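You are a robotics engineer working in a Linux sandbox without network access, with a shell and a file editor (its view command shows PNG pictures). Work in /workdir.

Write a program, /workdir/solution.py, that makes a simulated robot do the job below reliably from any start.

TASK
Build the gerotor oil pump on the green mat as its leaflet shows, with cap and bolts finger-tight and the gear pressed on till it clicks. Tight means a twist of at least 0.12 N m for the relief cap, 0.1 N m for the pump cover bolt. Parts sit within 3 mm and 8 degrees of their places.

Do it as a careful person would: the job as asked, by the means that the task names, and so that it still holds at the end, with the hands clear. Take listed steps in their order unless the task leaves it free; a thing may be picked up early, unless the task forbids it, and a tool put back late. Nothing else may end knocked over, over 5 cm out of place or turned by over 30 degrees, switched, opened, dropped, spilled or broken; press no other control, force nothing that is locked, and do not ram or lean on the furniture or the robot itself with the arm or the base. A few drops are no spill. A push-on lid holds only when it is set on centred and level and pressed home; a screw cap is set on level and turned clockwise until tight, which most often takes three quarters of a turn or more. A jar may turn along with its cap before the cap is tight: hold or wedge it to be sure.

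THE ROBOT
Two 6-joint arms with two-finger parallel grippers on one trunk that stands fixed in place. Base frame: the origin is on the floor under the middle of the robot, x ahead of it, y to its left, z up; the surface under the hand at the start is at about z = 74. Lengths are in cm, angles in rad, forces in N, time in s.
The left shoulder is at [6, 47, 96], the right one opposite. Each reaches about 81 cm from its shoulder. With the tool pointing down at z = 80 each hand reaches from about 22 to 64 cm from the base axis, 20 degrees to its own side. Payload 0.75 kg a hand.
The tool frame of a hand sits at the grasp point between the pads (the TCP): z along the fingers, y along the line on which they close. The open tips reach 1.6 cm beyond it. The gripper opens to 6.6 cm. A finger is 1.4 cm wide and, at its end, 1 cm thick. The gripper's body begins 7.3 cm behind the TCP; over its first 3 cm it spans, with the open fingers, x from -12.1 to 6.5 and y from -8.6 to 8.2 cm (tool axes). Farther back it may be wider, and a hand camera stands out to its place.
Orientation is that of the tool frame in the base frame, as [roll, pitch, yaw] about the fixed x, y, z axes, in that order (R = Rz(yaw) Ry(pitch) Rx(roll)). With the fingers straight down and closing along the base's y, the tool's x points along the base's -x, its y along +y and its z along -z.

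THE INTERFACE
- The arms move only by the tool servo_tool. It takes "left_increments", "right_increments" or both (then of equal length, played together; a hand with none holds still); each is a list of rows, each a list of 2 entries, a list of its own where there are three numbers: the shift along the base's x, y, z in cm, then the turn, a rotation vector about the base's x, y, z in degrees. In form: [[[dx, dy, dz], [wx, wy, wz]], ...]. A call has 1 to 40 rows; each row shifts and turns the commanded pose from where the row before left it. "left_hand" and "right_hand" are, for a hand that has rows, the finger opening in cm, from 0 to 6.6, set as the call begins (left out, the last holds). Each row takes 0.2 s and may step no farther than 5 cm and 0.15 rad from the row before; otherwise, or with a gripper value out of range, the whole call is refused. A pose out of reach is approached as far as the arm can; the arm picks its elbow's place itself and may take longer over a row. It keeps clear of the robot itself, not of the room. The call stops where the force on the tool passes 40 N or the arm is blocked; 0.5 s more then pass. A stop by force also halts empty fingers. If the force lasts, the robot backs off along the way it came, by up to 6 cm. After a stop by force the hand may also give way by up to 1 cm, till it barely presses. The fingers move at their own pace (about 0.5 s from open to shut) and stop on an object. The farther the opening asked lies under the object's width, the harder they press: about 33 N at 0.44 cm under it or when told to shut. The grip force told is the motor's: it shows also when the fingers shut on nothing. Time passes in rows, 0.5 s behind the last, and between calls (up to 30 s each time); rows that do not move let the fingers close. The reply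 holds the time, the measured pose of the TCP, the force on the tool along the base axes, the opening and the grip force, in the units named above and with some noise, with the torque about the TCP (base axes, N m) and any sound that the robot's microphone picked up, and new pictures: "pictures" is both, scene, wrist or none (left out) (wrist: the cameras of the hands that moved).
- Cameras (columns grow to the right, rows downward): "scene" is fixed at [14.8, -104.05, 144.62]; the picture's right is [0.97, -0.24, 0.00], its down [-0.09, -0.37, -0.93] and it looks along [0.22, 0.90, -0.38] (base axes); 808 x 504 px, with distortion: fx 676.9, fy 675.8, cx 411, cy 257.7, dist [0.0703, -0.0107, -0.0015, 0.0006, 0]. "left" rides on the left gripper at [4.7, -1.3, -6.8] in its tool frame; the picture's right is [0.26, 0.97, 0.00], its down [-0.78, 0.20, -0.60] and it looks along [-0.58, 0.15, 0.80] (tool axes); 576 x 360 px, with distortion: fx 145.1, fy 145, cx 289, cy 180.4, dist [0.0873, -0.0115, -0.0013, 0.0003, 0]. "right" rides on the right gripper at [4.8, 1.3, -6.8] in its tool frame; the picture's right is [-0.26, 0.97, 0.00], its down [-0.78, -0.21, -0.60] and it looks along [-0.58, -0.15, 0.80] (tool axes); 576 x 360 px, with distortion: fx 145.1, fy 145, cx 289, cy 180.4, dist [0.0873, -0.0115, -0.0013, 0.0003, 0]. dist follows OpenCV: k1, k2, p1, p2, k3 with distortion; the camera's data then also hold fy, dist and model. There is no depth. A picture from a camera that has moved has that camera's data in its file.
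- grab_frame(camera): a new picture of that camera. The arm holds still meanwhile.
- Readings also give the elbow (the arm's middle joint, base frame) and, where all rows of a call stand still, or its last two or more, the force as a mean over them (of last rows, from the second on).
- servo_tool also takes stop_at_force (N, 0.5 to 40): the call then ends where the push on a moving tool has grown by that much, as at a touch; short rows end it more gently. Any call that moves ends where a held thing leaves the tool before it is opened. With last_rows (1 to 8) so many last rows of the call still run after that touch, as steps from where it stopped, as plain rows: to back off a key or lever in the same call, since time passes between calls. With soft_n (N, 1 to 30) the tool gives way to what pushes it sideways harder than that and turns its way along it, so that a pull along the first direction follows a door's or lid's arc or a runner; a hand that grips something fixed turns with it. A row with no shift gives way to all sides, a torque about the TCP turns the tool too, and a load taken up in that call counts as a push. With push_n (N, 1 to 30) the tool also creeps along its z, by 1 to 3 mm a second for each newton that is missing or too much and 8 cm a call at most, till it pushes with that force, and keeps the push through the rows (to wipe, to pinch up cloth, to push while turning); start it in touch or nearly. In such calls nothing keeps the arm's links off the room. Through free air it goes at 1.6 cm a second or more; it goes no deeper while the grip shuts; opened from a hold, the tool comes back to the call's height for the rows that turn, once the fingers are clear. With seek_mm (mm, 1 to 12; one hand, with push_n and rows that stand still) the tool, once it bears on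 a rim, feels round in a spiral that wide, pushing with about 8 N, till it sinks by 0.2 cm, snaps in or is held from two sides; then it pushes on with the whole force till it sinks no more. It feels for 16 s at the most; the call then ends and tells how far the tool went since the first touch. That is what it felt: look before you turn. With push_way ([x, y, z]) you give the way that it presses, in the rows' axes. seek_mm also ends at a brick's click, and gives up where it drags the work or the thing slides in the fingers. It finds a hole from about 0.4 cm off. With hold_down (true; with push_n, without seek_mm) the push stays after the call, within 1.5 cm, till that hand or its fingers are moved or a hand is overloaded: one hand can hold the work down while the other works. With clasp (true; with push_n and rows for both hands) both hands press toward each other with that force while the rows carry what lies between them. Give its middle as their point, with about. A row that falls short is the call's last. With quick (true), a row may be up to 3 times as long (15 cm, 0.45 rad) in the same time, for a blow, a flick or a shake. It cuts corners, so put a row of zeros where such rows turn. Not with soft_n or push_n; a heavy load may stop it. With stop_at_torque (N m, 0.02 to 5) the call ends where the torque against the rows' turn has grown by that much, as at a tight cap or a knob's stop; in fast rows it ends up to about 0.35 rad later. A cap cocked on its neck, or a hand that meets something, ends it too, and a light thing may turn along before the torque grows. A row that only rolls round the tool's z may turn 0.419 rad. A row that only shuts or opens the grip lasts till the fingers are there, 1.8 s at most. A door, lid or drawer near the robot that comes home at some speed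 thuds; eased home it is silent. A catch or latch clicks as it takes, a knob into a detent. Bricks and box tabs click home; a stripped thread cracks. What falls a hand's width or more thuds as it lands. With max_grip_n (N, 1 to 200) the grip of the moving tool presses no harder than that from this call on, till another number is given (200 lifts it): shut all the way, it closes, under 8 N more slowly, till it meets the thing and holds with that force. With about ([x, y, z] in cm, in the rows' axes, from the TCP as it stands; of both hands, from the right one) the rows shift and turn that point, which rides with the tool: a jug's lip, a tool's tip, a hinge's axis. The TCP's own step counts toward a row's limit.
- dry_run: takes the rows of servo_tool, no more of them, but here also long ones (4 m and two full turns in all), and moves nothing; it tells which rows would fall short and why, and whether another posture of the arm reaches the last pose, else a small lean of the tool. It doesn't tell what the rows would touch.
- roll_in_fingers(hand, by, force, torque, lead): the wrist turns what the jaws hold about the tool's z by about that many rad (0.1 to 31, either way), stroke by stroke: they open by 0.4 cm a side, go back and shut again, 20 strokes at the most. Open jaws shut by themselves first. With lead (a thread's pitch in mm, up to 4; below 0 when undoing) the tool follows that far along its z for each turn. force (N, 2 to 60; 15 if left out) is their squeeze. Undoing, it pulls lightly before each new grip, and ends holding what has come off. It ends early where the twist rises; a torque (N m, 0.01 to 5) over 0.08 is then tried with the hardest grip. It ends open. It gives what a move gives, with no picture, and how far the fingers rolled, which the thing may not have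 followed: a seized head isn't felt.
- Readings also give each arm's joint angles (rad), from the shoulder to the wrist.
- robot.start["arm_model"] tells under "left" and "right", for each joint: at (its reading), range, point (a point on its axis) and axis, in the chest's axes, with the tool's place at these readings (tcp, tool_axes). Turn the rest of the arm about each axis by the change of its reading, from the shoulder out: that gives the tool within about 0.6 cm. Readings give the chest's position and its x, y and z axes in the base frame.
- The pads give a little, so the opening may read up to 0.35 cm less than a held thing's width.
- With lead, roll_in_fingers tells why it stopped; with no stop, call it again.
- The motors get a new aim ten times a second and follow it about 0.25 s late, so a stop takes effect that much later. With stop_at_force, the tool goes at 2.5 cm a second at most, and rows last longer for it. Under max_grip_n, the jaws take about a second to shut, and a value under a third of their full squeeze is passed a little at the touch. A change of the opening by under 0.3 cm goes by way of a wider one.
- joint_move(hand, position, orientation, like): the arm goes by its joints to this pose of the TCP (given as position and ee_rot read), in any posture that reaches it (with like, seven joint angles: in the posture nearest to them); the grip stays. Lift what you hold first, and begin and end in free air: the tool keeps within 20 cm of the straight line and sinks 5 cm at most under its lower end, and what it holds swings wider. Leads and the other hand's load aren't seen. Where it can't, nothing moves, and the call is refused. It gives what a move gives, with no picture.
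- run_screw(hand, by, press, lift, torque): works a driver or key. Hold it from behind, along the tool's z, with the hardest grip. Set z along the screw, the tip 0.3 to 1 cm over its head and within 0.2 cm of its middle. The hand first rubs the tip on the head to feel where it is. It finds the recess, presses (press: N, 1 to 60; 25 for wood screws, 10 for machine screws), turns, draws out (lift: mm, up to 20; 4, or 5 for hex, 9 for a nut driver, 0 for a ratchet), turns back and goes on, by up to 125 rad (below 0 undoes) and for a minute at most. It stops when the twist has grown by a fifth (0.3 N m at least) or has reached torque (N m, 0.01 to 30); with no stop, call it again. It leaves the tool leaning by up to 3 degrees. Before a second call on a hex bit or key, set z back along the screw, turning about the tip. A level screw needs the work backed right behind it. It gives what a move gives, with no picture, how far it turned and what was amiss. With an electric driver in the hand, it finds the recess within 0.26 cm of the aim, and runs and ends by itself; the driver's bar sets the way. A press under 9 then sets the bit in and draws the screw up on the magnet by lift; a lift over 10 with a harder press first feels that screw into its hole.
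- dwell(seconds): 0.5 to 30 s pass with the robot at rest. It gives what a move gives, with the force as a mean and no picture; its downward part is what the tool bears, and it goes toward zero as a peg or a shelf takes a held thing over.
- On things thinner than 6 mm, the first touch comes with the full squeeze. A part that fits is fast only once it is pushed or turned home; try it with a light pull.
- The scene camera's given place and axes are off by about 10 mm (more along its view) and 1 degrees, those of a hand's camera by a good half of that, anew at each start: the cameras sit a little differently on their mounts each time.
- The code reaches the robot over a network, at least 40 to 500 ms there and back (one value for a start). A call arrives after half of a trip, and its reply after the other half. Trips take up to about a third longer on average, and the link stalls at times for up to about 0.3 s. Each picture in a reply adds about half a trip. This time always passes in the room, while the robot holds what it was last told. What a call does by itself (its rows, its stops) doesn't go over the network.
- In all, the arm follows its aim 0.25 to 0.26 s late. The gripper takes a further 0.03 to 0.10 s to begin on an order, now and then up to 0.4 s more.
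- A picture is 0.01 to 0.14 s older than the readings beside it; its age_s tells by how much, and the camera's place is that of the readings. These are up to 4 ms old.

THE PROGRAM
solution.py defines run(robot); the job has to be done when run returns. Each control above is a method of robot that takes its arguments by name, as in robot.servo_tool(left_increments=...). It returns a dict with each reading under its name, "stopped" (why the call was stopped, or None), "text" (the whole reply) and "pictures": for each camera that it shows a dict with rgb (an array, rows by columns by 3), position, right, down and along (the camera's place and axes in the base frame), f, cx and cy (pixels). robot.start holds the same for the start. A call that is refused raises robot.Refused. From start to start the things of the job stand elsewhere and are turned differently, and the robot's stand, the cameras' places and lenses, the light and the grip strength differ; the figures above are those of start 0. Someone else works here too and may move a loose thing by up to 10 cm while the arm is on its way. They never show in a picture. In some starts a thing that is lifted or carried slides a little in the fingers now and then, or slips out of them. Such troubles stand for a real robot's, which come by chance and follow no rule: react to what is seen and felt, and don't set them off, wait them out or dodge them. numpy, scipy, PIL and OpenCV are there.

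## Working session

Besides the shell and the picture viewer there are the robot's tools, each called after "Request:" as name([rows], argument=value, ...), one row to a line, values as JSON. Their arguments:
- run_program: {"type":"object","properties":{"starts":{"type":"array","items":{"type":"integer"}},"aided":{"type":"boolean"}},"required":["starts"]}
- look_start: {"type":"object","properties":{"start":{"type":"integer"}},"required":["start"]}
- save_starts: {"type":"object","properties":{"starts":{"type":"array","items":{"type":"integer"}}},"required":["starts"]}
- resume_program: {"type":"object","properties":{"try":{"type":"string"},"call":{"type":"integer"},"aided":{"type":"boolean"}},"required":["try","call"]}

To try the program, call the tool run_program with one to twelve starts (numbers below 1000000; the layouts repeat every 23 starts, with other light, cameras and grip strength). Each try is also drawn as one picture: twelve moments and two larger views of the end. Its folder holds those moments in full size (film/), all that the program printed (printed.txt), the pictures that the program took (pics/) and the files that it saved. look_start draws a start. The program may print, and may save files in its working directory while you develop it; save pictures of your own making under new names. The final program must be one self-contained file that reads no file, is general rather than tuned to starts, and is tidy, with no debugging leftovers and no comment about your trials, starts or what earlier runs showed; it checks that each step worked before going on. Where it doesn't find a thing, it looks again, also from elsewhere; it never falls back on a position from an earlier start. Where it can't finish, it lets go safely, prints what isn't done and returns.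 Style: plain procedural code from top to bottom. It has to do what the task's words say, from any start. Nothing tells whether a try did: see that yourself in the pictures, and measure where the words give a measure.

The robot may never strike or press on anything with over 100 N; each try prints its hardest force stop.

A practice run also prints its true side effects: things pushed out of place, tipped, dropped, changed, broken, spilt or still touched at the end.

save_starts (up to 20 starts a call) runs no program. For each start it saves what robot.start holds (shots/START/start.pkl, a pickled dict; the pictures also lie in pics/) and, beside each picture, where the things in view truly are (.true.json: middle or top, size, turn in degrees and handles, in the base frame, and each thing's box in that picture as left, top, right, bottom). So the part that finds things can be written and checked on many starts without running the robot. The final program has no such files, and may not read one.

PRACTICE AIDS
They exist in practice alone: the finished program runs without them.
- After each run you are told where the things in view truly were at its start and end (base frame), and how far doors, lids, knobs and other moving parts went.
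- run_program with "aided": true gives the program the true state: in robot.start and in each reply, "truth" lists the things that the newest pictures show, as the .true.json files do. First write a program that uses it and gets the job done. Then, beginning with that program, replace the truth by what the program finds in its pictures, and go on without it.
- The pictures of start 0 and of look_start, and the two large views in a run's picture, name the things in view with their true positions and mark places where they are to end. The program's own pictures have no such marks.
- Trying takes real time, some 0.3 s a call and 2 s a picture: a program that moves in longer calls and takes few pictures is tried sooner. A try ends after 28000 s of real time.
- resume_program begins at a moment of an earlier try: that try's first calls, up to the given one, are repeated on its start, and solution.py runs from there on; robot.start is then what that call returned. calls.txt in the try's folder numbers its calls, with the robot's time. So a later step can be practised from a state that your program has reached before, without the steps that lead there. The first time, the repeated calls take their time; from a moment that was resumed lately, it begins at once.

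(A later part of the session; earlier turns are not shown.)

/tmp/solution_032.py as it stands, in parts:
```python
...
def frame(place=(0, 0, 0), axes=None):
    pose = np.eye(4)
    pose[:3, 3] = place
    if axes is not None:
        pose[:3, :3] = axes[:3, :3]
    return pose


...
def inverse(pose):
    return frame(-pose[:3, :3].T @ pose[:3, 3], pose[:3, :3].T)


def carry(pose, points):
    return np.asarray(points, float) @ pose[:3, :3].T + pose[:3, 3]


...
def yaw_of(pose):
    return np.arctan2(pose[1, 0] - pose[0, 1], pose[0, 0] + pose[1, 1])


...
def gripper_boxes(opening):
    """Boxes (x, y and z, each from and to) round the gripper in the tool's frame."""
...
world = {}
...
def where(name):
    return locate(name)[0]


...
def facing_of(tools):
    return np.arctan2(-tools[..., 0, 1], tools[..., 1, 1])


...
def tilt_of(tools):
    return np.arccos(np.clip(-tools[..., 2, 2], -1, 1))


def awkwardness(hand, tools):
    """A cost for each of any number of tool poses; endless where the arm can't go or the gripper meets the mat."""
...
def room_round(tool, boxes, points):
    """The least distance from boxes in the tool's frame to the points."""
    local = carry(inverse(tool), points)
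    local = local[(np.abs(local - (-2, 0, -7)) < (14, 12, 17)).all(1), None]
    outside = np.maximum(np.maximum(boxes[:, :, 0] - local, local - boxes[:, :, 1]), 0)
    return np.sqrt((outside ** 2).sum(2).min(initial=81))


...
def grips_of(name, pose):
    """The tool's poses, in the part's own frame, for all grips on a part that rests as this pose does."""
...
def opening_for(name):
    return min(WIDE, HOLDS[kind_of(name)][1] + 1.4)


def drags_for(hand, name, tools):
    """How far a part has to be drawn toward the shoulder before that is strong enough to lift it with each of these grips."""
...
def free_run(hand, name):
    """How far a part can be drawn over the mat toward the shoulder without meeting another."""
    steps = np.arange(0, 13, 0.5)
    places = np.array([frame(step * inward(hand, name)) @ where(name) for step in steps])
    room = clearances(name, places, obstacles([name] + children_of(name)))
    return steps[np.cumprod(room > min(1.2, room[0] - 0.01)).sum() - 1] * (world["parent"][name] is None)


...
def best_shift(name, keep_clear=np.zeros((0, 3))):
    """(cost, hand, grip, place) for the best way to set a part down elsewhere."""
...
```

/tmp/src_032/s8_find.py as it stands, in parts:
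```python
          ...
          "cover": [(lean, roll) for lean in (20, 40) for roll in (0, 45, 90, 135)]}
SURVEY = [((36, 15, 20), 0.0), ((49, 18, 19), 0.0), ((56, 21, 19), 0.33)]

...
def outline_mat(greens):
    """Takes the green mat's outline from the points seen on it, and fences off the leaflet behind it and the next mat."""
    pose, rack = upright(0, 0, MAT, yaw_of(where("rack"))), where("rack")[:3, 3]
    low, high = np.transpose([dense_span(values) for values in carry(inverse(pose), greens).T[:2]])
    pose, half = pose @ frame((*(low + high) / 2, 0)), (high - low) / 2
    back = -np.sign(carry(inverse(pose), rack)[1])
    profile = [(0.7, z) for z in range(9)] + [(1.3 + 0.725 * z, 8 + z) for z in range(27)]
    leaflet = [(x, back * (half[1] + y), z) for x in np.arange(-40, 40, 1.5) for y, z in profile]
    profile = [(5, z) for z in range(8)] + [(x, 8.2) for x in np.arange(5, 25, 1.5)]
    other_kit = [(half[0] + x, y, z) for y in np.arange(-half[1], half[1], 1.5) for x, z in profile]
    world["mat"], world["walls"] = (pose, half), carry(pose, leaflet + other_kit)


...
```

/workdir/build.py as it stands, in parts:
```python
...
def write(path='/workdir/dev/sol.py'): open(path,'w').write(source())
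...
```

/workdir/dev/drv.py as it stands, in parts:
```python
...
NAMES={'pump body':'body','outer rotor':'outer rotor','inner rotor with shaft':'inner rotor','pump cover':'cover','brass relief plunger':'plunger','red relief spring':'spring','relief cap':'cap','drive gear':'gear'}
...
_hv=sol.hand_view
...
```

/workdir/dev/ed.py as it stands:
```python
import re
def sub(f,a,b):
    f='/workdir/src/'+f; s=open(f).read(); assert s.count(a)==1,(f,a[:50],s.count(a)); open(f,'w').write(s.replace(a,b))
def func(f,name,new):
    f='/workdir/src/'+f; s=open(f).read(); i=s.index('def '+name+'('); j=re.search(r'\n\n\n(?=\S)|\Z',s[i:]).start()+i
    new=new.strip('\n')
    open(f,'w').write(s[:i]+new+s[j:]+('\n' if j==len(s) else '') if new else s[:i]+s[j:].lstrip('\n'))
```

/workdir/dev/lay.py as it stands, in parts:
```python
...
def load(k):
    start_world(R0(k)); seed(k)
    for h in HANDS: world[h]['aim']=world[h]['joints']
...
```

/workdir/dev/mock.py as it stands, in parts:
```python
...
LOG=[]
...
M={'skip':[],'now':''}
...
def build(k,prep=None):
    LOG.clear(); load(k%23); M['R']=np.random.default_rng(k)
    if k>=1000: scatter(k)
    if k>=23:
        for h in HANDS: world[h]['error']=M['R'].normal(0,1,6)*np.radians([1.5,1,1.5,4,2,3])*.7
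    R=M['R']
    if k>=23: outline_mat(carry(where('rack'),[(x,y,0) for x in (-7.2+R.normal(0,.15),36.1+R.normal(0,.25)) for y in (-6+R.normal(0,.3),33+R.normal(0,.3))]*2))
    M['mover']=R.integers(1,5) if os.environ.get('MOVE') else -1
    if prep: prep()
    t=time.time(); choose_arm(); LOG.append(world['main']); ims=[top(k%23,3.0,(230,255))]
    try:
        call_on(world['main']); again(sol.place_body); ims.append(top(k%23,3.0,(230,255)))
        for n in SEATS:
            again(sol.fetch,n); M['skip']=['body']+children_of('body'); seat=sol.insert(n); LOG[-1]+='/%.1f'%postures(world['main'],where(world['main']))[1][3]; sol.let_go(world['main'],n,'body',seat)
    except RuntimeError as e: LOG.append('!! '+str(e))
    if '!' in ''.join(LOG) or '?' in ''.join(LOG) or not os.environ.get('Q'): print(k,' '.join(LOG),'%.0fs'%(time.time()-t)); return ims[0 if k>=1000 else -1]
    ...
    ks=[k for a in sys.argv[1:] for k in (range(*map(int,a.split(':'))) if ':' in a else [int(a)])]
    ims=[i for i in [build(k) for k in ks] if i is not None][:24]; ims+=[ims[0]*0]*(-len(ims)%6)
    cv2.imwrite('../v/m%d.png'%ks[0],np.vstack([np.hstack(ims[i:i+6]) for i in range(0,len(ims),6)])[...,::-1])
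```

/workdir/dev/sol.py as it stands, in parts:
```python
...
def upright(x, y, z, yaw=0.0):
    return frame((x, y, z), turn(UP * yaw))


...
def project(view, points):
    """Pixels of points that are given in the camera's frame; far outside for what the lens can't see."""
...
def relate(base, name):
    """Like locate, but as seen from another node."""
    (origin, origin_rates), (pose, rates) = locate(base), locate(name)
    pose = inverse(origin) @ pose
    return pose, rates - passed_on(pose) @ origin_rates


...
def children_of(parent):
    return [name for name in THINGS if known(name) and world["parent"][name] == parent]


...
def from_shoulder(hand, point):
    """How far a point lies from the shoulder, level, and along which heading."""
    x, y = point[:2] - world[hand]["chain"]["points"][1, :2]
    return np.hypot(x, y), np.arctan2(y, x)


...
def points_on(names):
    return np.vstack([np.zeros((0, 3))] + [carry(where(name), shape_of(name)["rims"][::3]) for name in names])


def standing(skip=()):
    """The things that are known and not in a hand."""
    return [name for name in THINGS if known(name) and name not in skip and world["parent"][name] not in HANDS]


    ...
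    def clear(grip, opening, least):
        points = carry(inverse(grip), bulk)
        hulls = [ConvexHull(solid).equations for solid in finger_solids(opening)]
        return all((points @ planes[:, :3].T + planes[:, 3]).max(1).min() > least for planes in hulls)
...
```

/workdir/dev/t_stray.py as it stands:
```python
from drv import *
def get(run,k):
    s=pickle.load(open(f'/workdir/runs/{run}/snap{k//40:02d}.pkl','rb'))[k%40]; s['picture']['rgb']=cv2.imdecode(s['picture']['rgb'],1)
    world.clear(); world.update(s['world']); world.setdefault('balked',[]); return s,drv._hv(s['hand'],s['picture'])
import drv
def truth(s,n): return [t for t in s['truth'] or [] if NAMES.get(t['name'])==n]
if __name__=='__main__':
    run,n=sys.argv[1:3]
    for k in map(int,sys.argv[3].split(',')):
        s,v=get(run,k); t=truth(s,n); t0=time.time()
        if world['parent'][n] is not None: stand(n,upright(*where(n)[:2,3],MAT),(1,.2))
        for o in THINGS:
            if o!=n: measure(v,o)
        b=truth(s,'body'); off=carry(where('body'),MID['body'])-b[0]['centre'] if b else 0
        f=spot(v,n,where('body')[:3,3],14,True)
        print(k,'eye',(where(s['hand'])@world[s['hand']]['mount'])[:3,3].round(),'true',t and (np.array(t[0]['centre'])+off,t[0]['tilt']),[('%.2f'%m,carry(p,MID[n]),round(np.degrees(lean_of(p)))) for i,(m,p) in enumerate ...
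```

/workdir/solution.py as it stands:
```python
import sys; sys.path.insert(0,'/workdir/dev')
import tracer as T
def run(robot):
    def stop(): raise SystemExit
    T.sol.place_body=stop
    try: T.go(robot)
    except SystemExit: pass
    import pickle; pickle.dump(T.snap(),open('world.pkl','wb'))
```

```bash
cd /workdir; cp /tmp/solution_032.py solution.py; cd dev; export OMP_NUM_THREADS=1; cat > t_w.py <<'EOF'
from drv import *
world.update(pickle.load(open('/workdir/runs/033_start1010/world.pkl','rb'))); world['main']='left'
P,h=world['mat']; print(carry(inverse(where('rack'))@P,[(-h[0],-h[1],0),(h[0],h[1],0)])[:,:2].T.ravel().round(1),'yaw %.1f'%np.degrees(yaw_of(P)),where('rack')[:2,3],where('gear')[:3,3],carry(P,(h[0],h[1],0)))
print(np.degrees(world['right']['error']))
n='gear'
for dx,dy in ((0,0),(.5,0),(-.5,0),(0,.5),(0,-.5),(.5,-.5),(1,-1),(1,0),(0,-1)):
    Q=world['pose'][n]; world['pose'][n]=frame((dx,dy,0))@Q
    g=grips_of(n,where(n)); T=where(n)@g; a=awkwardness('right',T); ok=np.flatnonzero(np.isfinite(a)); B=gripper_boxes(opening_for(n))
    r=np.array([room_round(T[i],B,world['walls']) for i in ok]); d=drags_for('right',n,T[ok])
    print(dx,dy,len(ok),'roomy',(r>.25).sum(),'best room %.2f'%r.max(),[(round(np.degrees(tilt_of(T[i]))),round(np.degrees(facing_of(T[i]))),round(x,1),round(y,1)) for i,x,y in zip(ok,r,d) if x>.25][:6],'run',free_run('right',n),best_shift(n)[:2])
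    world['pose'][n]=Q
EOF
python3 t_w.py | sed 's/np.float64//g' | cut -c1-250
```

```text
[-7.2 36.3 -6.  33.5] yaw -89.5 [37.93 15.36] [ 65.29 -18.01  74.  ] [ 71.75 -20.64  74.  ]
[-0.57 -0.14 -0.13  0.23 -2.12  0.08]
0 0 24 roomy 6 best room 0.37 [(21, 19, (0.4), (0.5)), (21, 34, (0.3), (0.5)), (27, -11, (0.4), (0.5)), (33, -11, (0.4), (-0.5)), (40, -11, (0.4), (-1.3)), (46, -11, (0.4), (-1.9))] run 9.5 ((6.003792280163383), 'right')
0.5 0 20 roomy 3 best room 0.43 [(33, -11, (0.3), (-0.0)), (40, -11, (0.3), (-0.9)), (46, -11, (0.4), (-1.5))] run 9.5 ((6.514327987512532), 'right')
-0.5 0 30 roomy 9 best room 2.21 [(21, 4, (0.7), (0.4)), (21, 19, (0.4), (0.0)), (21, 34, (0.3), (0.0)), (40, -26, (2.1), (0.3)), (46, -26, (2.2), (-0.2)), (27, -11, (0.3), (0.1))] run 9.5 ((5.565577207194433), 'right')
0 0.5 22 roomy 5 best room 0.85 [(21, 19, (0.4), (0.7)), (21, 34, (0.4), (0.7)), (33, -11, (0.8), (-0.2)), (40, -11, (0.9), (-1.0)), (46, -11, (0.9), (-1.7))] run 10.5 ((5.459594872960859), 'right')
0 -0.5 26 roomy 3 best room 1.77 [(21, 19, (0.4), (0.3)), (40, -26, (1.6), (0.4)), (46, -26, (1.8), (-0.0))] run 8.5 ((5.833136052926996), 'right')
0.5 -0.5 23 roomy 1 best room 0.40 [(21, 19, (0.4), (0.7))] run 8.5 (inf, None)
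1 -1 20 roomy 0 best room 0.00 [] run 7.5 (inf, None)
1 0 20 roomy 3 best room 0.26 [(33, -11, (0.3), (0.4)), (40, -11, (0.3), (-0.5)), (46, -11, (0.3), (-1.2))] run 10.0 ((7.630203594371791), 'right')
0 -1 29 roomy 3 best room 1.37 [(21, 4, (0.5), (0.4)), (40, -26, (1.2), (0.1)), (46, -26, (1.4), (-0.3))] run 7.5 ((5.881840790807486), 'right')
```

```bash
cd /workdir/dev; export OMP_NUM_THREADS=1; cat > t_w2.py <<'EOF'
from drv import *
world.update(pickle.load(open('/workdir/runs/033_start1010/world.pkl','rb'))); world['main']='left'
n='gear'; world['pose'][n]=frame((.5,-.5,0))@world['pose'][n]; W=world['walls']; k=54*36
g=grips_of(n,where(n)); T=where(n)@g; a=awkwardness('right',T); B=gripper_boxes(opening_for(n))
for i in np.flatnonzero(np.isfinite(a)):
    print('tilt %.0f facing %.0f awk %.1f drag %.1f'%(np.degrees(tilt_of(T[i])),np.degrees(facing_of(T[i])),a[i],drags_for('right',n,T[i])),'leaflet %.1f'%room_round(T[i],B,W[:k]),np.argmin([room_round(T[i],b[None],W[:k]) for b in B]),'kit %.1f'%room_round(T[i],B,W[k:]),np.argmin([room_round(T[i],b[None],W[k:]) for b in B]))
import glob,json
S=pickle.load(open('/workdir/runs/033_start1010/snap00.pkl','rb')); ims=[cv2.imdecode(s['picture']['rgb'],1) for s in S if s['hand']=='right']
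im=cv2.imread('/workdir/shots/10/pics/000_scene.png'); 
cv2.imwrite('../v/a.png',np.vstack([cv2.resize(ims[-1][...,::-1],None,fx=2,fy=2,interpolation=cv2.INTER_CUBIC)]))
EOF
python3 t_w2.py
```

```text
tilt 27 facing 4 awk 1.3 drag -0.3 leaflet 5.5 4 kit 0.0 8
tilt 33 facing 4 awk 1.5 drag -1.5 leaflet 5.5 4 kit 0.0 8
tilt 40 facing 4 awk 2.1 drag -2.5 leaflet 5.6 4 kit 0.0 8
tilt 46 facing 4 awk 2.7 drag -3.4 leaflet 5.6 4 kit 0.0 8
tilt 21 facing 19 awk 1.9 drag 0.7 leaflet 3.8 10 kit 0.4 8
tilt 27 facing 19 awk 1.1 drag -0.8 leaflet 4.6 6 kit 0.0 8
tilt 33 facing 19 awk 1.4 drag -2.1 leaflet 4.9 4 kit 0.0 8
tilt 40 facing 19 awk 2.1 drag -3.2 leaflet 4.9 4 kit 0.0 8
tilt 21 facing 34 awk 2.1 drag 0.7 leaflet 3.1 7 kit 0.0 9
tilt 27 facing 34 awk 1.1 drag -0.7 leaflet 3.5 7 kit 0.0 7
tilt 33 facing 34 awk 1.5 drag -2.1 leaflet 4.0 6 kit 0.0 7
tilt 40 facing 34 awk 2.2 drag -3.2 leaflet 4.3 6 kit 0.0 7
tilt 27 facing 49 awk 1.3 drag -0.2 leaflet 2.5 7 kit 0.0 7
tilt 33 facing 49 awk 1.5 drag -1.4 leaflet 2.8 8 kit 0.0 7
tilt 40 facing 49 awk 2.0 drag -2.4 leaflet 3.0 8 kit 0.0 7
tilt 46 facing 49 awk 2.6 drag -3.2 leaflet 3.3 8 kit 0.0 7
tilt 33 facing 64 awk 1.8 drag -0.1 leaflet 1.2 8 kit 0.0 7
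tilt 40 facing 64 awk 2.0 drag -0.9 leaflet 1.2 8 kit 0.0 7
tilt 46 facing 64 awk 2.3 drag -1.5 leaflet 1.3 8 kit 0.0 7
tilt 27 facing -11 awk 3.2 drag 0.7 leaflet 5.1 2 kit 0.1 8
tilt 33 facing -11 awk 1.7 drag -0.3 leaflet 5.1 0 kit 0.0 8
tilt 40 facing -11 awk 1.9 drag -1.1 leaflet 5.2 0 kit 0.0 8
tilt 46 facing -11 awk 2.3 drag -1.8 leaflet 5.2 0 kit 0.0 8
```

View /workdir/v/a.png

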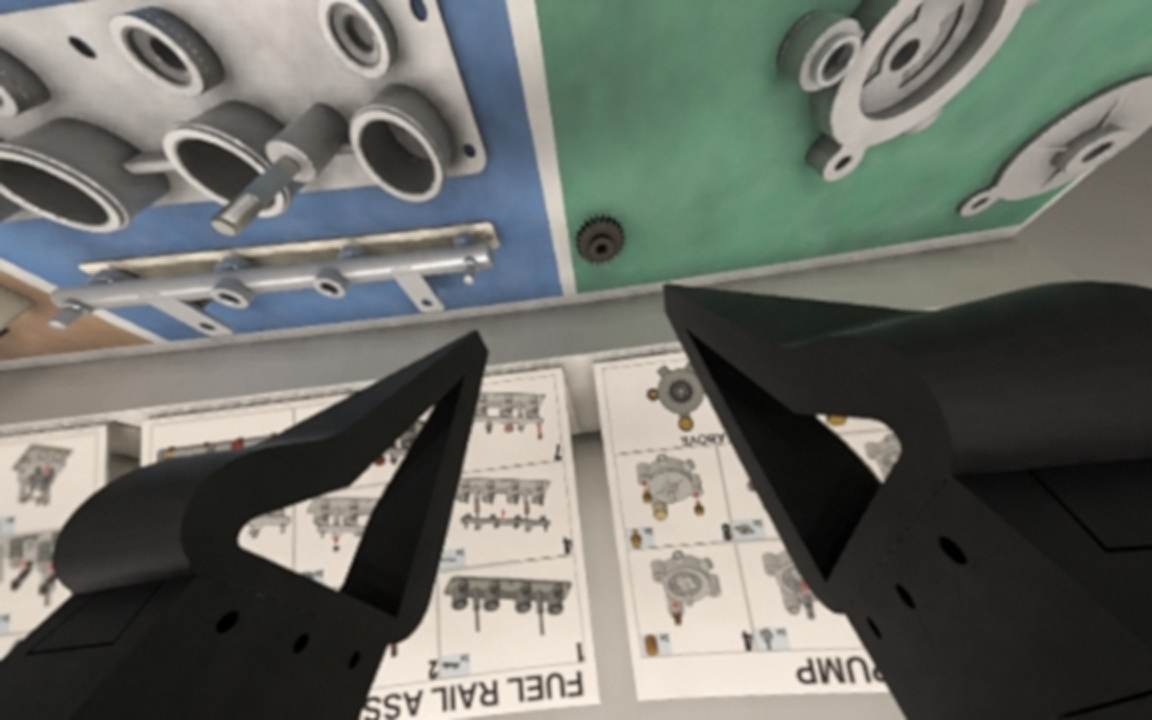

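```bash
cd /workdir/dev; export OMP_NUM_THREADS=1; cat > t_kit.py <<'EOF'
from drv import *
import glob,json
seen={}
def add(ts):
    inn=[t for t in ts if t['name']=='inner rotor with shaft']
    if not inn or abs(inn[0]['centre'][2]-78.2)>.05: return
    R=inverse(upright(*inn[0]['centre'][:2],74,np.radians(inn[0]['yaw']-25)))
    for t in ts:
        if t['name'] in NAMES or t['name']=='pump cover bolt': continue
        c=carry(R,t['centre']); seen.setdefault((t['name'],*np.round(c[:2]/2)),(t['name'],c.round(1),t['size'],t['yaw']-inn[0]['yaw']+25,t['foot_top_z']))
for k in range(23):
    ts=[]
    for f in glob.glob(f'/workdir/shots/{k}/pics/*.true.json'): ts+=json.load(open(f))['things']
    add(ts)
for r in ('033_start1010','031_start964','031_start957','031_start952'):
    add([t for s in pickle.load(open(f'/workdir/runs/{r}/snap00.pkl','rb'))[:14] for t in s['truth'] or []])
for v in sorted(seen.values(),key=lambda v:v[1][0]):
    if v[1][0]<66: print(*v)
EOF
python3 t_kit.py
```

```text
oil pump leaflet [14.9 45.  21.3] [42.0, 19.3, 26.5] -1.0 [82.0, 108.5]
oil pump leaflet [15.3 45.5 21.3] [42.0, 19.3, 26.5] 1.0 [82.0, 108.5]
injector grommet [41.9 -1.5  0.7] [1.8, 1.7, 1.5] 0.0 [74.0, 75.5]
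fuel injector [42.3  5.3  4.3] [1.7, 3.2, 7.6] 0.0 [74.5, 82.1]
injector grommet [46.9 -1.5  0.7] [1.8, 1.7, 1.5] 0.0 [74.0, 75.5]
fuel injector [47.3  5.3  4.3] [1.7, 3.2, 7.6] 0.0 [74.5, 82.1]
injector grommet [51.9 -1.5  0.7] [1.8, 1.7, 1.5] 0.0 [74.0, 75.5]
fuel injector [52.3  5.3  4.3] [1.7, 3.2, 7.6] 0.0 [74.5, 82.1]
injector grommet [56.8 -1.5  0.7] [1.8, 1.7, 1.5] 0.0 [74.0, 75.5]
fuel injector [57.3  5.3  4.3] [1.7, 3.2, 7.6] 0.0 [74.5, 82.1]
fuel rail [59.8 26.8  3.8] [33.6, 5.6, 5.2] 0.0 [75.2, 80.4]
fuel rail leaflet [59.8 45.2 21.3] [42.0, 19.3, 26.5] 0.0 [82.0, 108.5]
intake manifold [59.9 15.7  6.3] [36.8, 8.8, 12.6] 0.0 [74.0, 86.6]
```

```bash
cd /workdir/dev; export OMP_NUM_THREADS=1; cat > t_kit2.py <<'EOF'
from t_stray import *
S=pickle.load(open('/workdir/runs/033_start1010/snap00.pkl','rb')); W=pickle.load(open('/workdir/runs/033_start1010/world.pkl','rb'))
ims=[]
for s in [s for s in S if s['hand']=='right'][-3:]:
    j=s['world']['right']['joints']; world.clear(); world.update(W); world['right']['joints']=j
    s['picture']['rgb']=cv2.imdecode(s['picture']['rgb'],1); v=drv._hv('right',s['picture']); C=v['back']@relate('right','rack')[0]
    im=cv2.resize(s['picture']['rgb'][...,::-1],None,fx=2,fy=2,interpolation=cv2.INTER_CUBIC)
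    def line(a,b,c):
        p=(project(v,carry(C,np.linspace(a,b,30)))*2+.5).astype(np.int32); cv2.polylines(im,[p],False,c,1)
    if len(ims)==2:
        g=np.array(np.meshgrid(np.arange(36,64,.1),np.arange(0,32,.1))).reshape(2,-1).T
        for nm,px in (('post top',(114,109)),('port top',(200,70))):
            for z in ((12.6,) if 'post' in nm else (4,5,6,7,8)):
                p=np.c_[g,np.full(len(g),z)]; print(nm,p[np.linalg.norm(project(v,carry(C,p))-px,axis=1).argmin()])
    ims.append((im,v,C))
for im,v,C in ims[:2]:
    im2,v2,C2=ims[2]; g=np.array(np.meshgrid(np.arange(36,64,.1),np.arange(0,32,.1))).reshape(2,-1).T
    for z in (3,4,5,6,7,8):
        p=np.c_[g,np.full(len(g),z)]; q=p[np.linalg.norm(project(v2,carry(C2,p))-(200,70),axis=1).argmin()]
        px=tuple((project(v,carry(C,q))*2).astype(int).tolist()); cv2.circle(im,px,2,(0,0,255),-1); cv2.putText(im,str(z),px,0,.4,(0,255,255))
cv2.imwrite('../v/a.png',np.hstack([ims[0][0][:480,:700],ims[1][0][:480,:700]]))
EOF
python3 t_kit2.py
```

```text
post top [49.8 16.2 12.6]
port top [45.4 16.8  4. ]
port top [45.  16.5  5. ]
port top [44.5 16.2  6. ]
port top [44.1 15.9  7. ]
port top [43.7 15.7  8. ]
```

View /workdir/v/a.png

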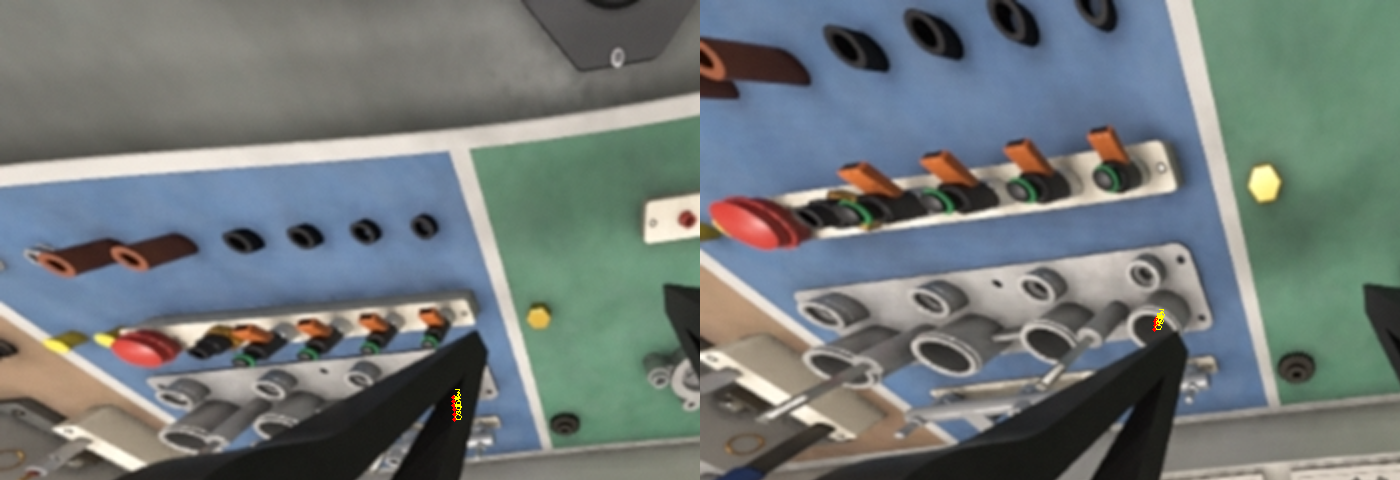

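```bash
cd /workdir/dev; export OMP_NUM_THREADS=1 OPENBLAS_NUM_THREADS=1; python3 - <<'EOF'
from ed import *
sub('s8_find.py','''    profile = [(5, z) for z in range(8)] + [(x, 8.2) for x in np.arange(5, 25, 1.5)]
    other_kit = [(half[0] + x, y, z) for y in np.arange(-half[1], half[1], 1.5) for x, z in profile]
''','''    other_kit = []
    for clear, top, front, rear in OTHER_KIT:
        profile = [(clear, z) for z in np.arange(top)] + [(x, top) for x in np.arange(clear, 25, 1.5)]
        other_kit += [(half[0] + x, back * (y - half[1]), z) for y in np.arange(front, rear, 1.5) for x, z in profile]
''')
sub('s8_find.py','''SURVEY = [''','''# What stands on the next mat: its distance from the green one, its height, and from where to where behind the front edge.
OTHER_KIT = [(5, 8.2, 0, 15), (6, 6.6, 15, 39), (12.5, 12.8, 20.7, 24)]
SURVEY = [''')
s=open('mock.py').read()
s=s.replace("""    M['mover']=R.integers""","""    if 23<=k<1000:
        for n in children_of(None):
            if n!='rack': world['pose'][n]=frame((*R.normal(0,.45,2),0))@world['pose'][n]@upright(0,0,0,R.normal(0,.02))
    M['mover']=R.integers""").replace("for x in (-7.2+R.normal(0,.15),36.1+R.normal(0,.25))","for x in (-7.2+R.normal(0,.15),36.3+R.normal(0,.3))").replace("    cv2.imwrite('../v/m%d","    if ims: cv2.imwrite('../v/m%d").replace("ims+=[ims[0]*0]*(-len(ims)%6)","ims+=[i*0 for i in ims[:1]]*(-len(ims)%6)")
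open('mock.py','w').write(s)
EOF
python3 ../build.py; (Q=1 timeout 560 python3 -u mock.py 23:92 > /tmp/m1.txt 2>&1 &) ; Q=1 timeout 560 python3 -u mock.py 92:161 > /tmp/m2.txt 2>&1; sleep 10; cut -c1-260 /tmp/m1.txt /tmp/m2.txt; pgrep -f mock.py
```

```text
24 right bod:r0[1.9/5.5]> out:r21[0.6/9.5]> out:r0/0.0 inn:r7/-0.1 plu:r0/-0.0 spr:r0/0.0 cap:r0/0.0 ?ay to get at the cover ?ay to get at the cover ?ay to get at the cover !! there is no way to get at the cover 3s
53 left out:l0> bod:l27[4.2/4.5]> out:l0/-0.0 inn:l0/0.0 plu:l0/0.0 spr:l0/0.0 cap:l0 !room 0.00 cap at [35.  5. 78.]/0.0 cov:l0/-0.0 bol1:l0/0.0 bol2:l0/-0.0 gea:l7/-0.0 3s
86 right plu:r7> cov:r33[0.1/1.5]> ?way to get at the body ?way to get at the body ?way to get at the body !! there is no way to get at the body 4s
109 right plu:r7> cov:r33[0.9/2.0]> ?way to get at the body ?way to get at the body ?way to get at the body !! there is no way to get at the body 4s
116 right bod:r0[2.7/7.0]> out:r21> out:r0/0.0 inn:r7/-0.1 plu:r0/0.0 spr:r0/0.0 cap:r0/0.0 ?ay to get at the cover ?ay to get at the cover ?ay to get at the cover !! there is no way to get at the cover 3s
135 left out:l0> bod:r40[3.1/12.0]> out:l0/-0.0 inn:l0/-0.0 plu:l14/-0.0 spr:l0/-0.0 cap:l0/0.0 cov:l33/0.9 !room 0.04 cover at [43. 13. 80.] bol1:l0/-0.0 bol2:l0/0.0 gea:l0/0.0 3s
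```

```bash
cd /workdir/dev; export OMP_NUM_THREADS=1 OPENBLAS_NUM_THREADS=1; cat > t_dead.py <<'EOF'
"""why a part can't be got at: t_dead.py k,k"""
from mock import *
class Stop(BaseException): pass
_c=sol.clear_away; _m=sol.make_room
def mr(n,*a):
    try: return _m(n,*a)
    except RuntimeError: pass
    P=where(n); g=grips_of(n,P); print(k,n,'at',P[:2,3].round(1),'in rack frame',carry(inverse(where('rack')),P[:3,3])[:2].round(1),'yaw %.0f'%np.degrees(yaw_of(P)),'main',world['main'],'body',where('body')[:2,3].round(),' '.join(LOG)[-80:])
    for h in HANDS:
        T=P@g; a=awkwardness(h,T); ok=np.flatnonzero(np.isfinite(a)); B=gripper_boxes(opening_for(n)); W=world['walls']; nw=54*36
        if not len(ok): print('   ',h,'dist %.1f none'%from_shoulder(h,P[:3,3])[0]); continue
        def hit(t):
            S={o:points_on([o]) for o in standing([n])}; S['leaf']=W[:nw]; S['kit']=W[nw:]
            r={o:room_round(t,B,p) for o,p in S.items()}; o=min(r,key=r.get); return '%s%d:%.1f'%(o[:4],np.argmin([room_round(t,b[None],S[o]) for b in B]),r[o])
        d=drags_for(h,n,T)
        print('   ',h,'dist %.1f run %.1f'%(from_shoulder(h,P[:3,3])[0],free_run(h,n)),' '.join('%.0f/%.0f,%s,d%.1f'%(np.degrees(tilt_of(T[i])),np.degrees(facing_of(T[i])),hit(T[i]),d[i]) for i in ok[np.argsort(d[ok])][:10]))
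    raise Stop
sol.make_room=mr
for k in map(int,sys.argv[1].split(',')):
    try: build(k)
    except Stop: pass
EOF
Q=1 python3 t_dead.py 24,116,86,109 | cut -c1-330
```

```text
24 cover at [64.5  2.9] in rack frame [ 2.2 27. ] yaw -66 main right body [ 51. -20.] 5.5]> out:r21[0.6/9.5]> out:r0/0.0 inn:r7/-0.1 plu:r0/-0.0 spr:r0/0.0 cap:r0/0.0
    left dist 73.3 none
    right dist 76.9 none
116 cover at [64.5  3.3] in rack frame [ 1.8 27. ] yaw -68 main right body [ 51. -20.] od:r0[2.7/7.0]> out:r21> out:r0/0.0 inn:r7/-0.1 plu:r0/0.0 spr:r0/0.0 cap:r0/0.0
    left dist 73.0 none
    right dist 77.1 none
86 body at [ 67.2 -14.5] in rack frame [19.6 29.7] yaw 127 main right body [ 67. -14.] right plu:r7> cov:r33[0.1/1.5]>
    left dist 86.7 none
    right dist 69.3 run 0.0 46/3,leaf4:3.6,d4.9 40/3,leaf4:3.6,d5.8 46/71,leaf8:1.9,d6.1 40/-5,leaf0:4.0,d6.1 40/71,leaf8:1.8,d6.7 33/3,leaf4:3.5,d6.9 46/79,leaf8:1.0,d7.0 33/-5,leaf0:3.9,d7.1 33/-13,leaf0:4.1,d7.5 46/6,leaf4:4.0,d7.5
109 body at [ 66.6 -14.2] in rack frame [19.3 29.1] yaw 128 main right body [ 67. -14.] right plu:r7> cov:r33[0.9/2.0]>
    left dist 86.2 none
    right dist 68.9 run 0.0 46/4,leaf4:3.5,d4.5 40/4,leaf4:3.5,d5.4 40/-4,leaf0:3.9,d5.7 46/72,leaf8:1.8,d5.7 40/72,leaf8:1.7,d6.3 33/4,leaf4:3.4,d6.4 46/80,leaf8:0.9,d6.6 33/-4,leaf0:3.9,d6.6 33/-12,leaf0:4.0,d7.0 46/7,leaf4:4.0,d7.0
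```

```bash
cd /workdir; cat src/s6_move.py | sed -n 1,60p; sed -n 98,208p src/s6_move.py
```

```text
# ---------------------------------------------------------------- moving an arm
# A joint follows its aim only outside a dead band. Its sag is the middle of that band, its slack the aim's place in it.

DOWN = np.diag([-1.0, 1.0, -1.0])
STIFFNESS = np.array([4300, 21000, 45000, 2000, 3700, 1900])
ROLL = np.eye(6)[5]
WIDE, WRIST, ARM = 6.6, 20.0, 60.6


def restate(hand, aim):
    """Commands an aim outright. Rows only tell changes, and the robot's own sum of them drifts."""
    arm, pose = world[hand], forward(world[hand]["chain"], aim)[0]
    arm["aim"], angles = aim, Rotation.from_matrix(pose[:3, :3]).as_euler("xyz")
    with suppress(world["robot"].Refused):
        take_readings(world["robot"].joint_move(hand=hand, position=pose[:3, 3].tolist(), orientation=angles.tolist(),
                                                like=list(arm["angles"])))


def rows_along(chain, path):
    """(row, joints) for steps along a path of joint angles, none longer than a row may be."""
    rows = []
    for start, end in zip(path, path[1:]):
        step = gap(forward(chain, start)[0], forward(chain, end)[0]).round(9)
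        if length(step[:3]) > 4.8 or length(step[3:]) > (0.145 if (end - start)[:5].any() else 0.4):
            rows += rows_along(chain, [start, (start + end) / 2, end])
        else:
            rows.append(([step[:3].tolist(), np.degrees(step[3:]).tolist()], end))
    return rows


def drive(hand, path, opening=None, **options):
    """Leads the joints' aim along a path, one row for each of its points."""
    arm = world[hand]
    rows = rows_along(arm["chain"], [arm["aim"], *path])
    if opening is not None:
        options[hand + "_hand"] = float(np.clip(opening, 0, WIDE))
    for first in range(0, len(rows), 40):
        increments, aims = zip(*rows[first:first + 40])
        reply = world["robot"].servo_tool(**{hand + "_increments": list(increments)}, **options)
        take_readings(reply)
        arm["aim"], world["heard"] = aims[-1], world["heard"] + str(reply.get("heard") or "")
        if reply["stopped"]:
            restate(hand, arm["joints"])
        for name in children_of(hand):
            if arm["opening"] < 0.5 or "left the tool" in (reply["stopped"] or ""):
                stand(name, upright(*where(name)[:2, 3], MAT, yaw_of(where(name))), (1.0, 0.2))
                raise RuntimeError(f"the {name} slipped out of the fingers")
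        if reply["stopped"]:
            break
    return reply


def pause(hand, rows=1, opening=None, **options):
    return drive(hand, [world[hand]["aim"]] * rows, opening, **options)


def slack_of(hand):
    return world[hand]["aim"] - world[hand]["joints"] - world[hand]["sag"]


        return None
    joints = joints - arm["error"]
    low, high = arm["chain"]["range"].T
    return joints if (joints > low + 0.08).all() and (joints < high - 0.01).all() else None


def turn_joints(hand, change, pace=2.5, free=True, **options):
    """Turns the joints by so much, taking up their slack first. A move in free air shows where their bands end."""
    arm = world[hand]
    start, way = arm["joints"], np.sign(change) * (np.abs(change) > 1e-4)
    first = arm["aim"] + way * np.maximum(0, 0.9 * arm["band"] - way * slack_of(hand))
    poses = [forward(arm["chain"], first + change * share)[0] for share in np.linspace(0, 1, 7)]
    steps = np.array([gap(pose, after) for pose, after in zip(poses, poses[1:])])
    count = int(6 * max(np.linalg.norm(steps[:, :3], axis=1).max() / pace, np.linalg.norm(steps[:, 3:], axis=1).max() / 0.1)) + 1
    reply = drive(hand, [first + change * row / count for row in range(int(count < 4), count + 1)], **options)
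    if reply["stopped"]:
        raise RuntimeError(f"the {hand} arm was stopped: {reply['stopped']}")
    if free:
        moved, slack, band = way * (arm["joints"] - start), slack_of(hand), arm["band"]
        trust = np.clip(moved / 0.05, 0.4, 1) * (moved > 0.004)
        surprise = slack - np.clip(slack + trust * (way * band - slack), -band, band)
        if np.abs(change).max() < 0.08:
            arm["band"] = np.clip(band + way * surprise / 2, 0.85 * BAND, 1.45 * BAND)
        arm["sag"] = arm["sag"] + surprise - way * (arm["band"] - band)
    return reply


def move(hand, goal, **options):
    joints = joints_for(hand, goal)
    if joints is None:
        raise RuntimeError(f"the {hand} arm can't reach a pose")
    return turn_joints(hand, joints - world[hand]["joints"], **options)


def miss_of(hand, goal, point=TIP):
    """The shift that a point of the tool lacks, and the turn that the tool lacks, to a goal."""
    return gap(where(hand) @ frame(point), goal @ frame(point))


def rates_at(hand, point=TIP):
    """The shift of a point of the tool, and the tool's turn, for a step of each joint."""
    pose, rates = forward(world[hand]["chain"], world[hand]["joints"] + world[hand]["error"])
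    rates[:3] += np.cross(rates[3:].T, pose[:3, :3] @ point).T
    return rates


def joint_steps(hand, step, allowed, point, sticky):
    """The joints' change for a step of a point of the tool. Sticky joints are left alone where the others can do."""
    step, rates = step / allowed, rates_at(hand, point) / allowed[:, None]
    change = np.linalg.solve(rates.T @ rates + np.eye(6), rates.T @ step)
    for joint in sticky:
        others = rates * (np.arange(6) != joint)
        without = np.linalg.solve(others.T @ others + np.eye(6), others.T @ step)
        if length(others @ without - step) < 0.75:
            rates, change = others, without
    return change


def settle(hand, goal, point=TIP, tolerance=0.06, level=0.3, tries=5):
    """Creeps up on a goal in free air until a point of the tool is within the tolerance of its place sideways.
    The shoulder, which sticks the most, always comes from above."""
    allowed = np.array([tolerance, tolerance, level, 0.022, 0.022, tolerance / 6])
    for _ in range(tries):
        miss = miss_of(hand, goal, point)
        if max(length(miss[:2]) / tolerance, np.abs(miss / allowed).max()) < 1:
            return
        change = joint_steps(hand, miss, allowed, point, (1, 2, 5, 3, 0))
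        if length(miss[3:]) > 0.3:
            move(hand, goal)
        elif change[1] < -1e-4:
            turn_joints(hand, change + np.array([0, -0.025, 0, 0, 0.025, 0]))
            move(hand, goal, pace=0.6)
        else:
            turn_joints(hand, 0.85 * change)


def pressure(hand):
    """With how many newtons the hand presses down, by how far its aim lies beyond the dead bands."""
    rates, slack, band = rates_at(hand)[2], slack_of(hand), world[hand]["band"]
    return -rates @ (slack - np.clip(slack, -band, band)) / (rates ** 2 / STIFFNESS).sum()


def pressing_aim(hand, force):
    """The aim at which the hand, where it stands, presses straight down with this force."""
    arm, rates = world[hand], rates_at(hand)[2]
    return arm["joints"] + arm["sag"] - force * rates / STIFFNESS - np.sign(force * rates) * arm["band"] * (np.abs(rates) > 12)


def press(hand, force):
    """Presses down with about this force. A reading far beyond it shows that the arm sags more than was thought."""
    for _ in range(2):
        reply = drive(hand, np.linspace(world[hand]["aim"], pressing_aim(hand, force), 3 + int(force / 4))[1:])
        surplus = reply[hand + "_force"][2] - force - 7
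        if not force or surplus < 4:
            break
        world[hand]["sag"] = world[hand]["sag"] + surplus * rates_at(hand)[2] / STIFFNESS
    return reply


def lower(hand, goal, point=TIP, force=4.0):
    """Goes down to a goal in short steps, or till it presses with this force. Tells how far it stays above the goal.
    At each step the shoulder lags the wrist a little, which would carry the tool outward."""
    drift = 0.06 * heading(from_shoulder(hand, goal[:3, 3])[1])
    for _ in range(20):
        miss = miss_of(hand, goal, point)
        if miss[2] > -0.12 or pressure(hand) > force:
            break
        step = np.r_[0.8 * miss[:2] - drift[:2], max(0.75 * miss[2], -0.5), 0.5 * miss[3:5], 0.7 * miss[5]]
        change = joint_steps(hand, step, np.array([0.04, 0.04, 0.08, 0.015, 0.015, 0.01]), point, (2, 5, 3, 0))
        turn_joints(hand, change, pace=0.3, free=False)
    return -miss_of(hand, goal, point)[2]
```

```bash
cd /workdir; ls; cmp solution.py /tmp/solution_032.py && echo same032; wc -l solution.py dev/sol.py; diff solution.py dev/sol.py
```

```text
build.py
dev
old
pics
runs
shots
solution.py
src
start0
tools_show.py
v
same032
  2288 solution.py
  2292 dev/sol.py
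  4580 total
1321a1322,1323
> # What stands on the next mat: its distance from the green one, its height, and from where to where behind the front edge.
> OTHER_KIT = [(5, 8.2, 0, 15), (6, 6.6, 15, 39), (12.5, 12.8, 20.7, 24)]
1565,1566c1567,1570
<     profile = [(5, z) for z in range(8)] + [(x, 8.2) for x in np.arange(5, 25, 1.5)]
<     other_kit = [(half[0] + x, y, z) for y in np.arange(-half[1], half[1], 1.5) for x, z in profile]
---
>     other_kit = []
>     for clear, top, front, rear in OTHER_KIT:
>         profile = [(clear, z) for z in np.arange(top)] + [(x, top) for x in np.arange(clear, 25, 1.5)]
>         other_kit += [(half[0] + x, back * (y - half[1]), z) for y in np.arange(front, rear, 1.5) for x, z in profile]
```

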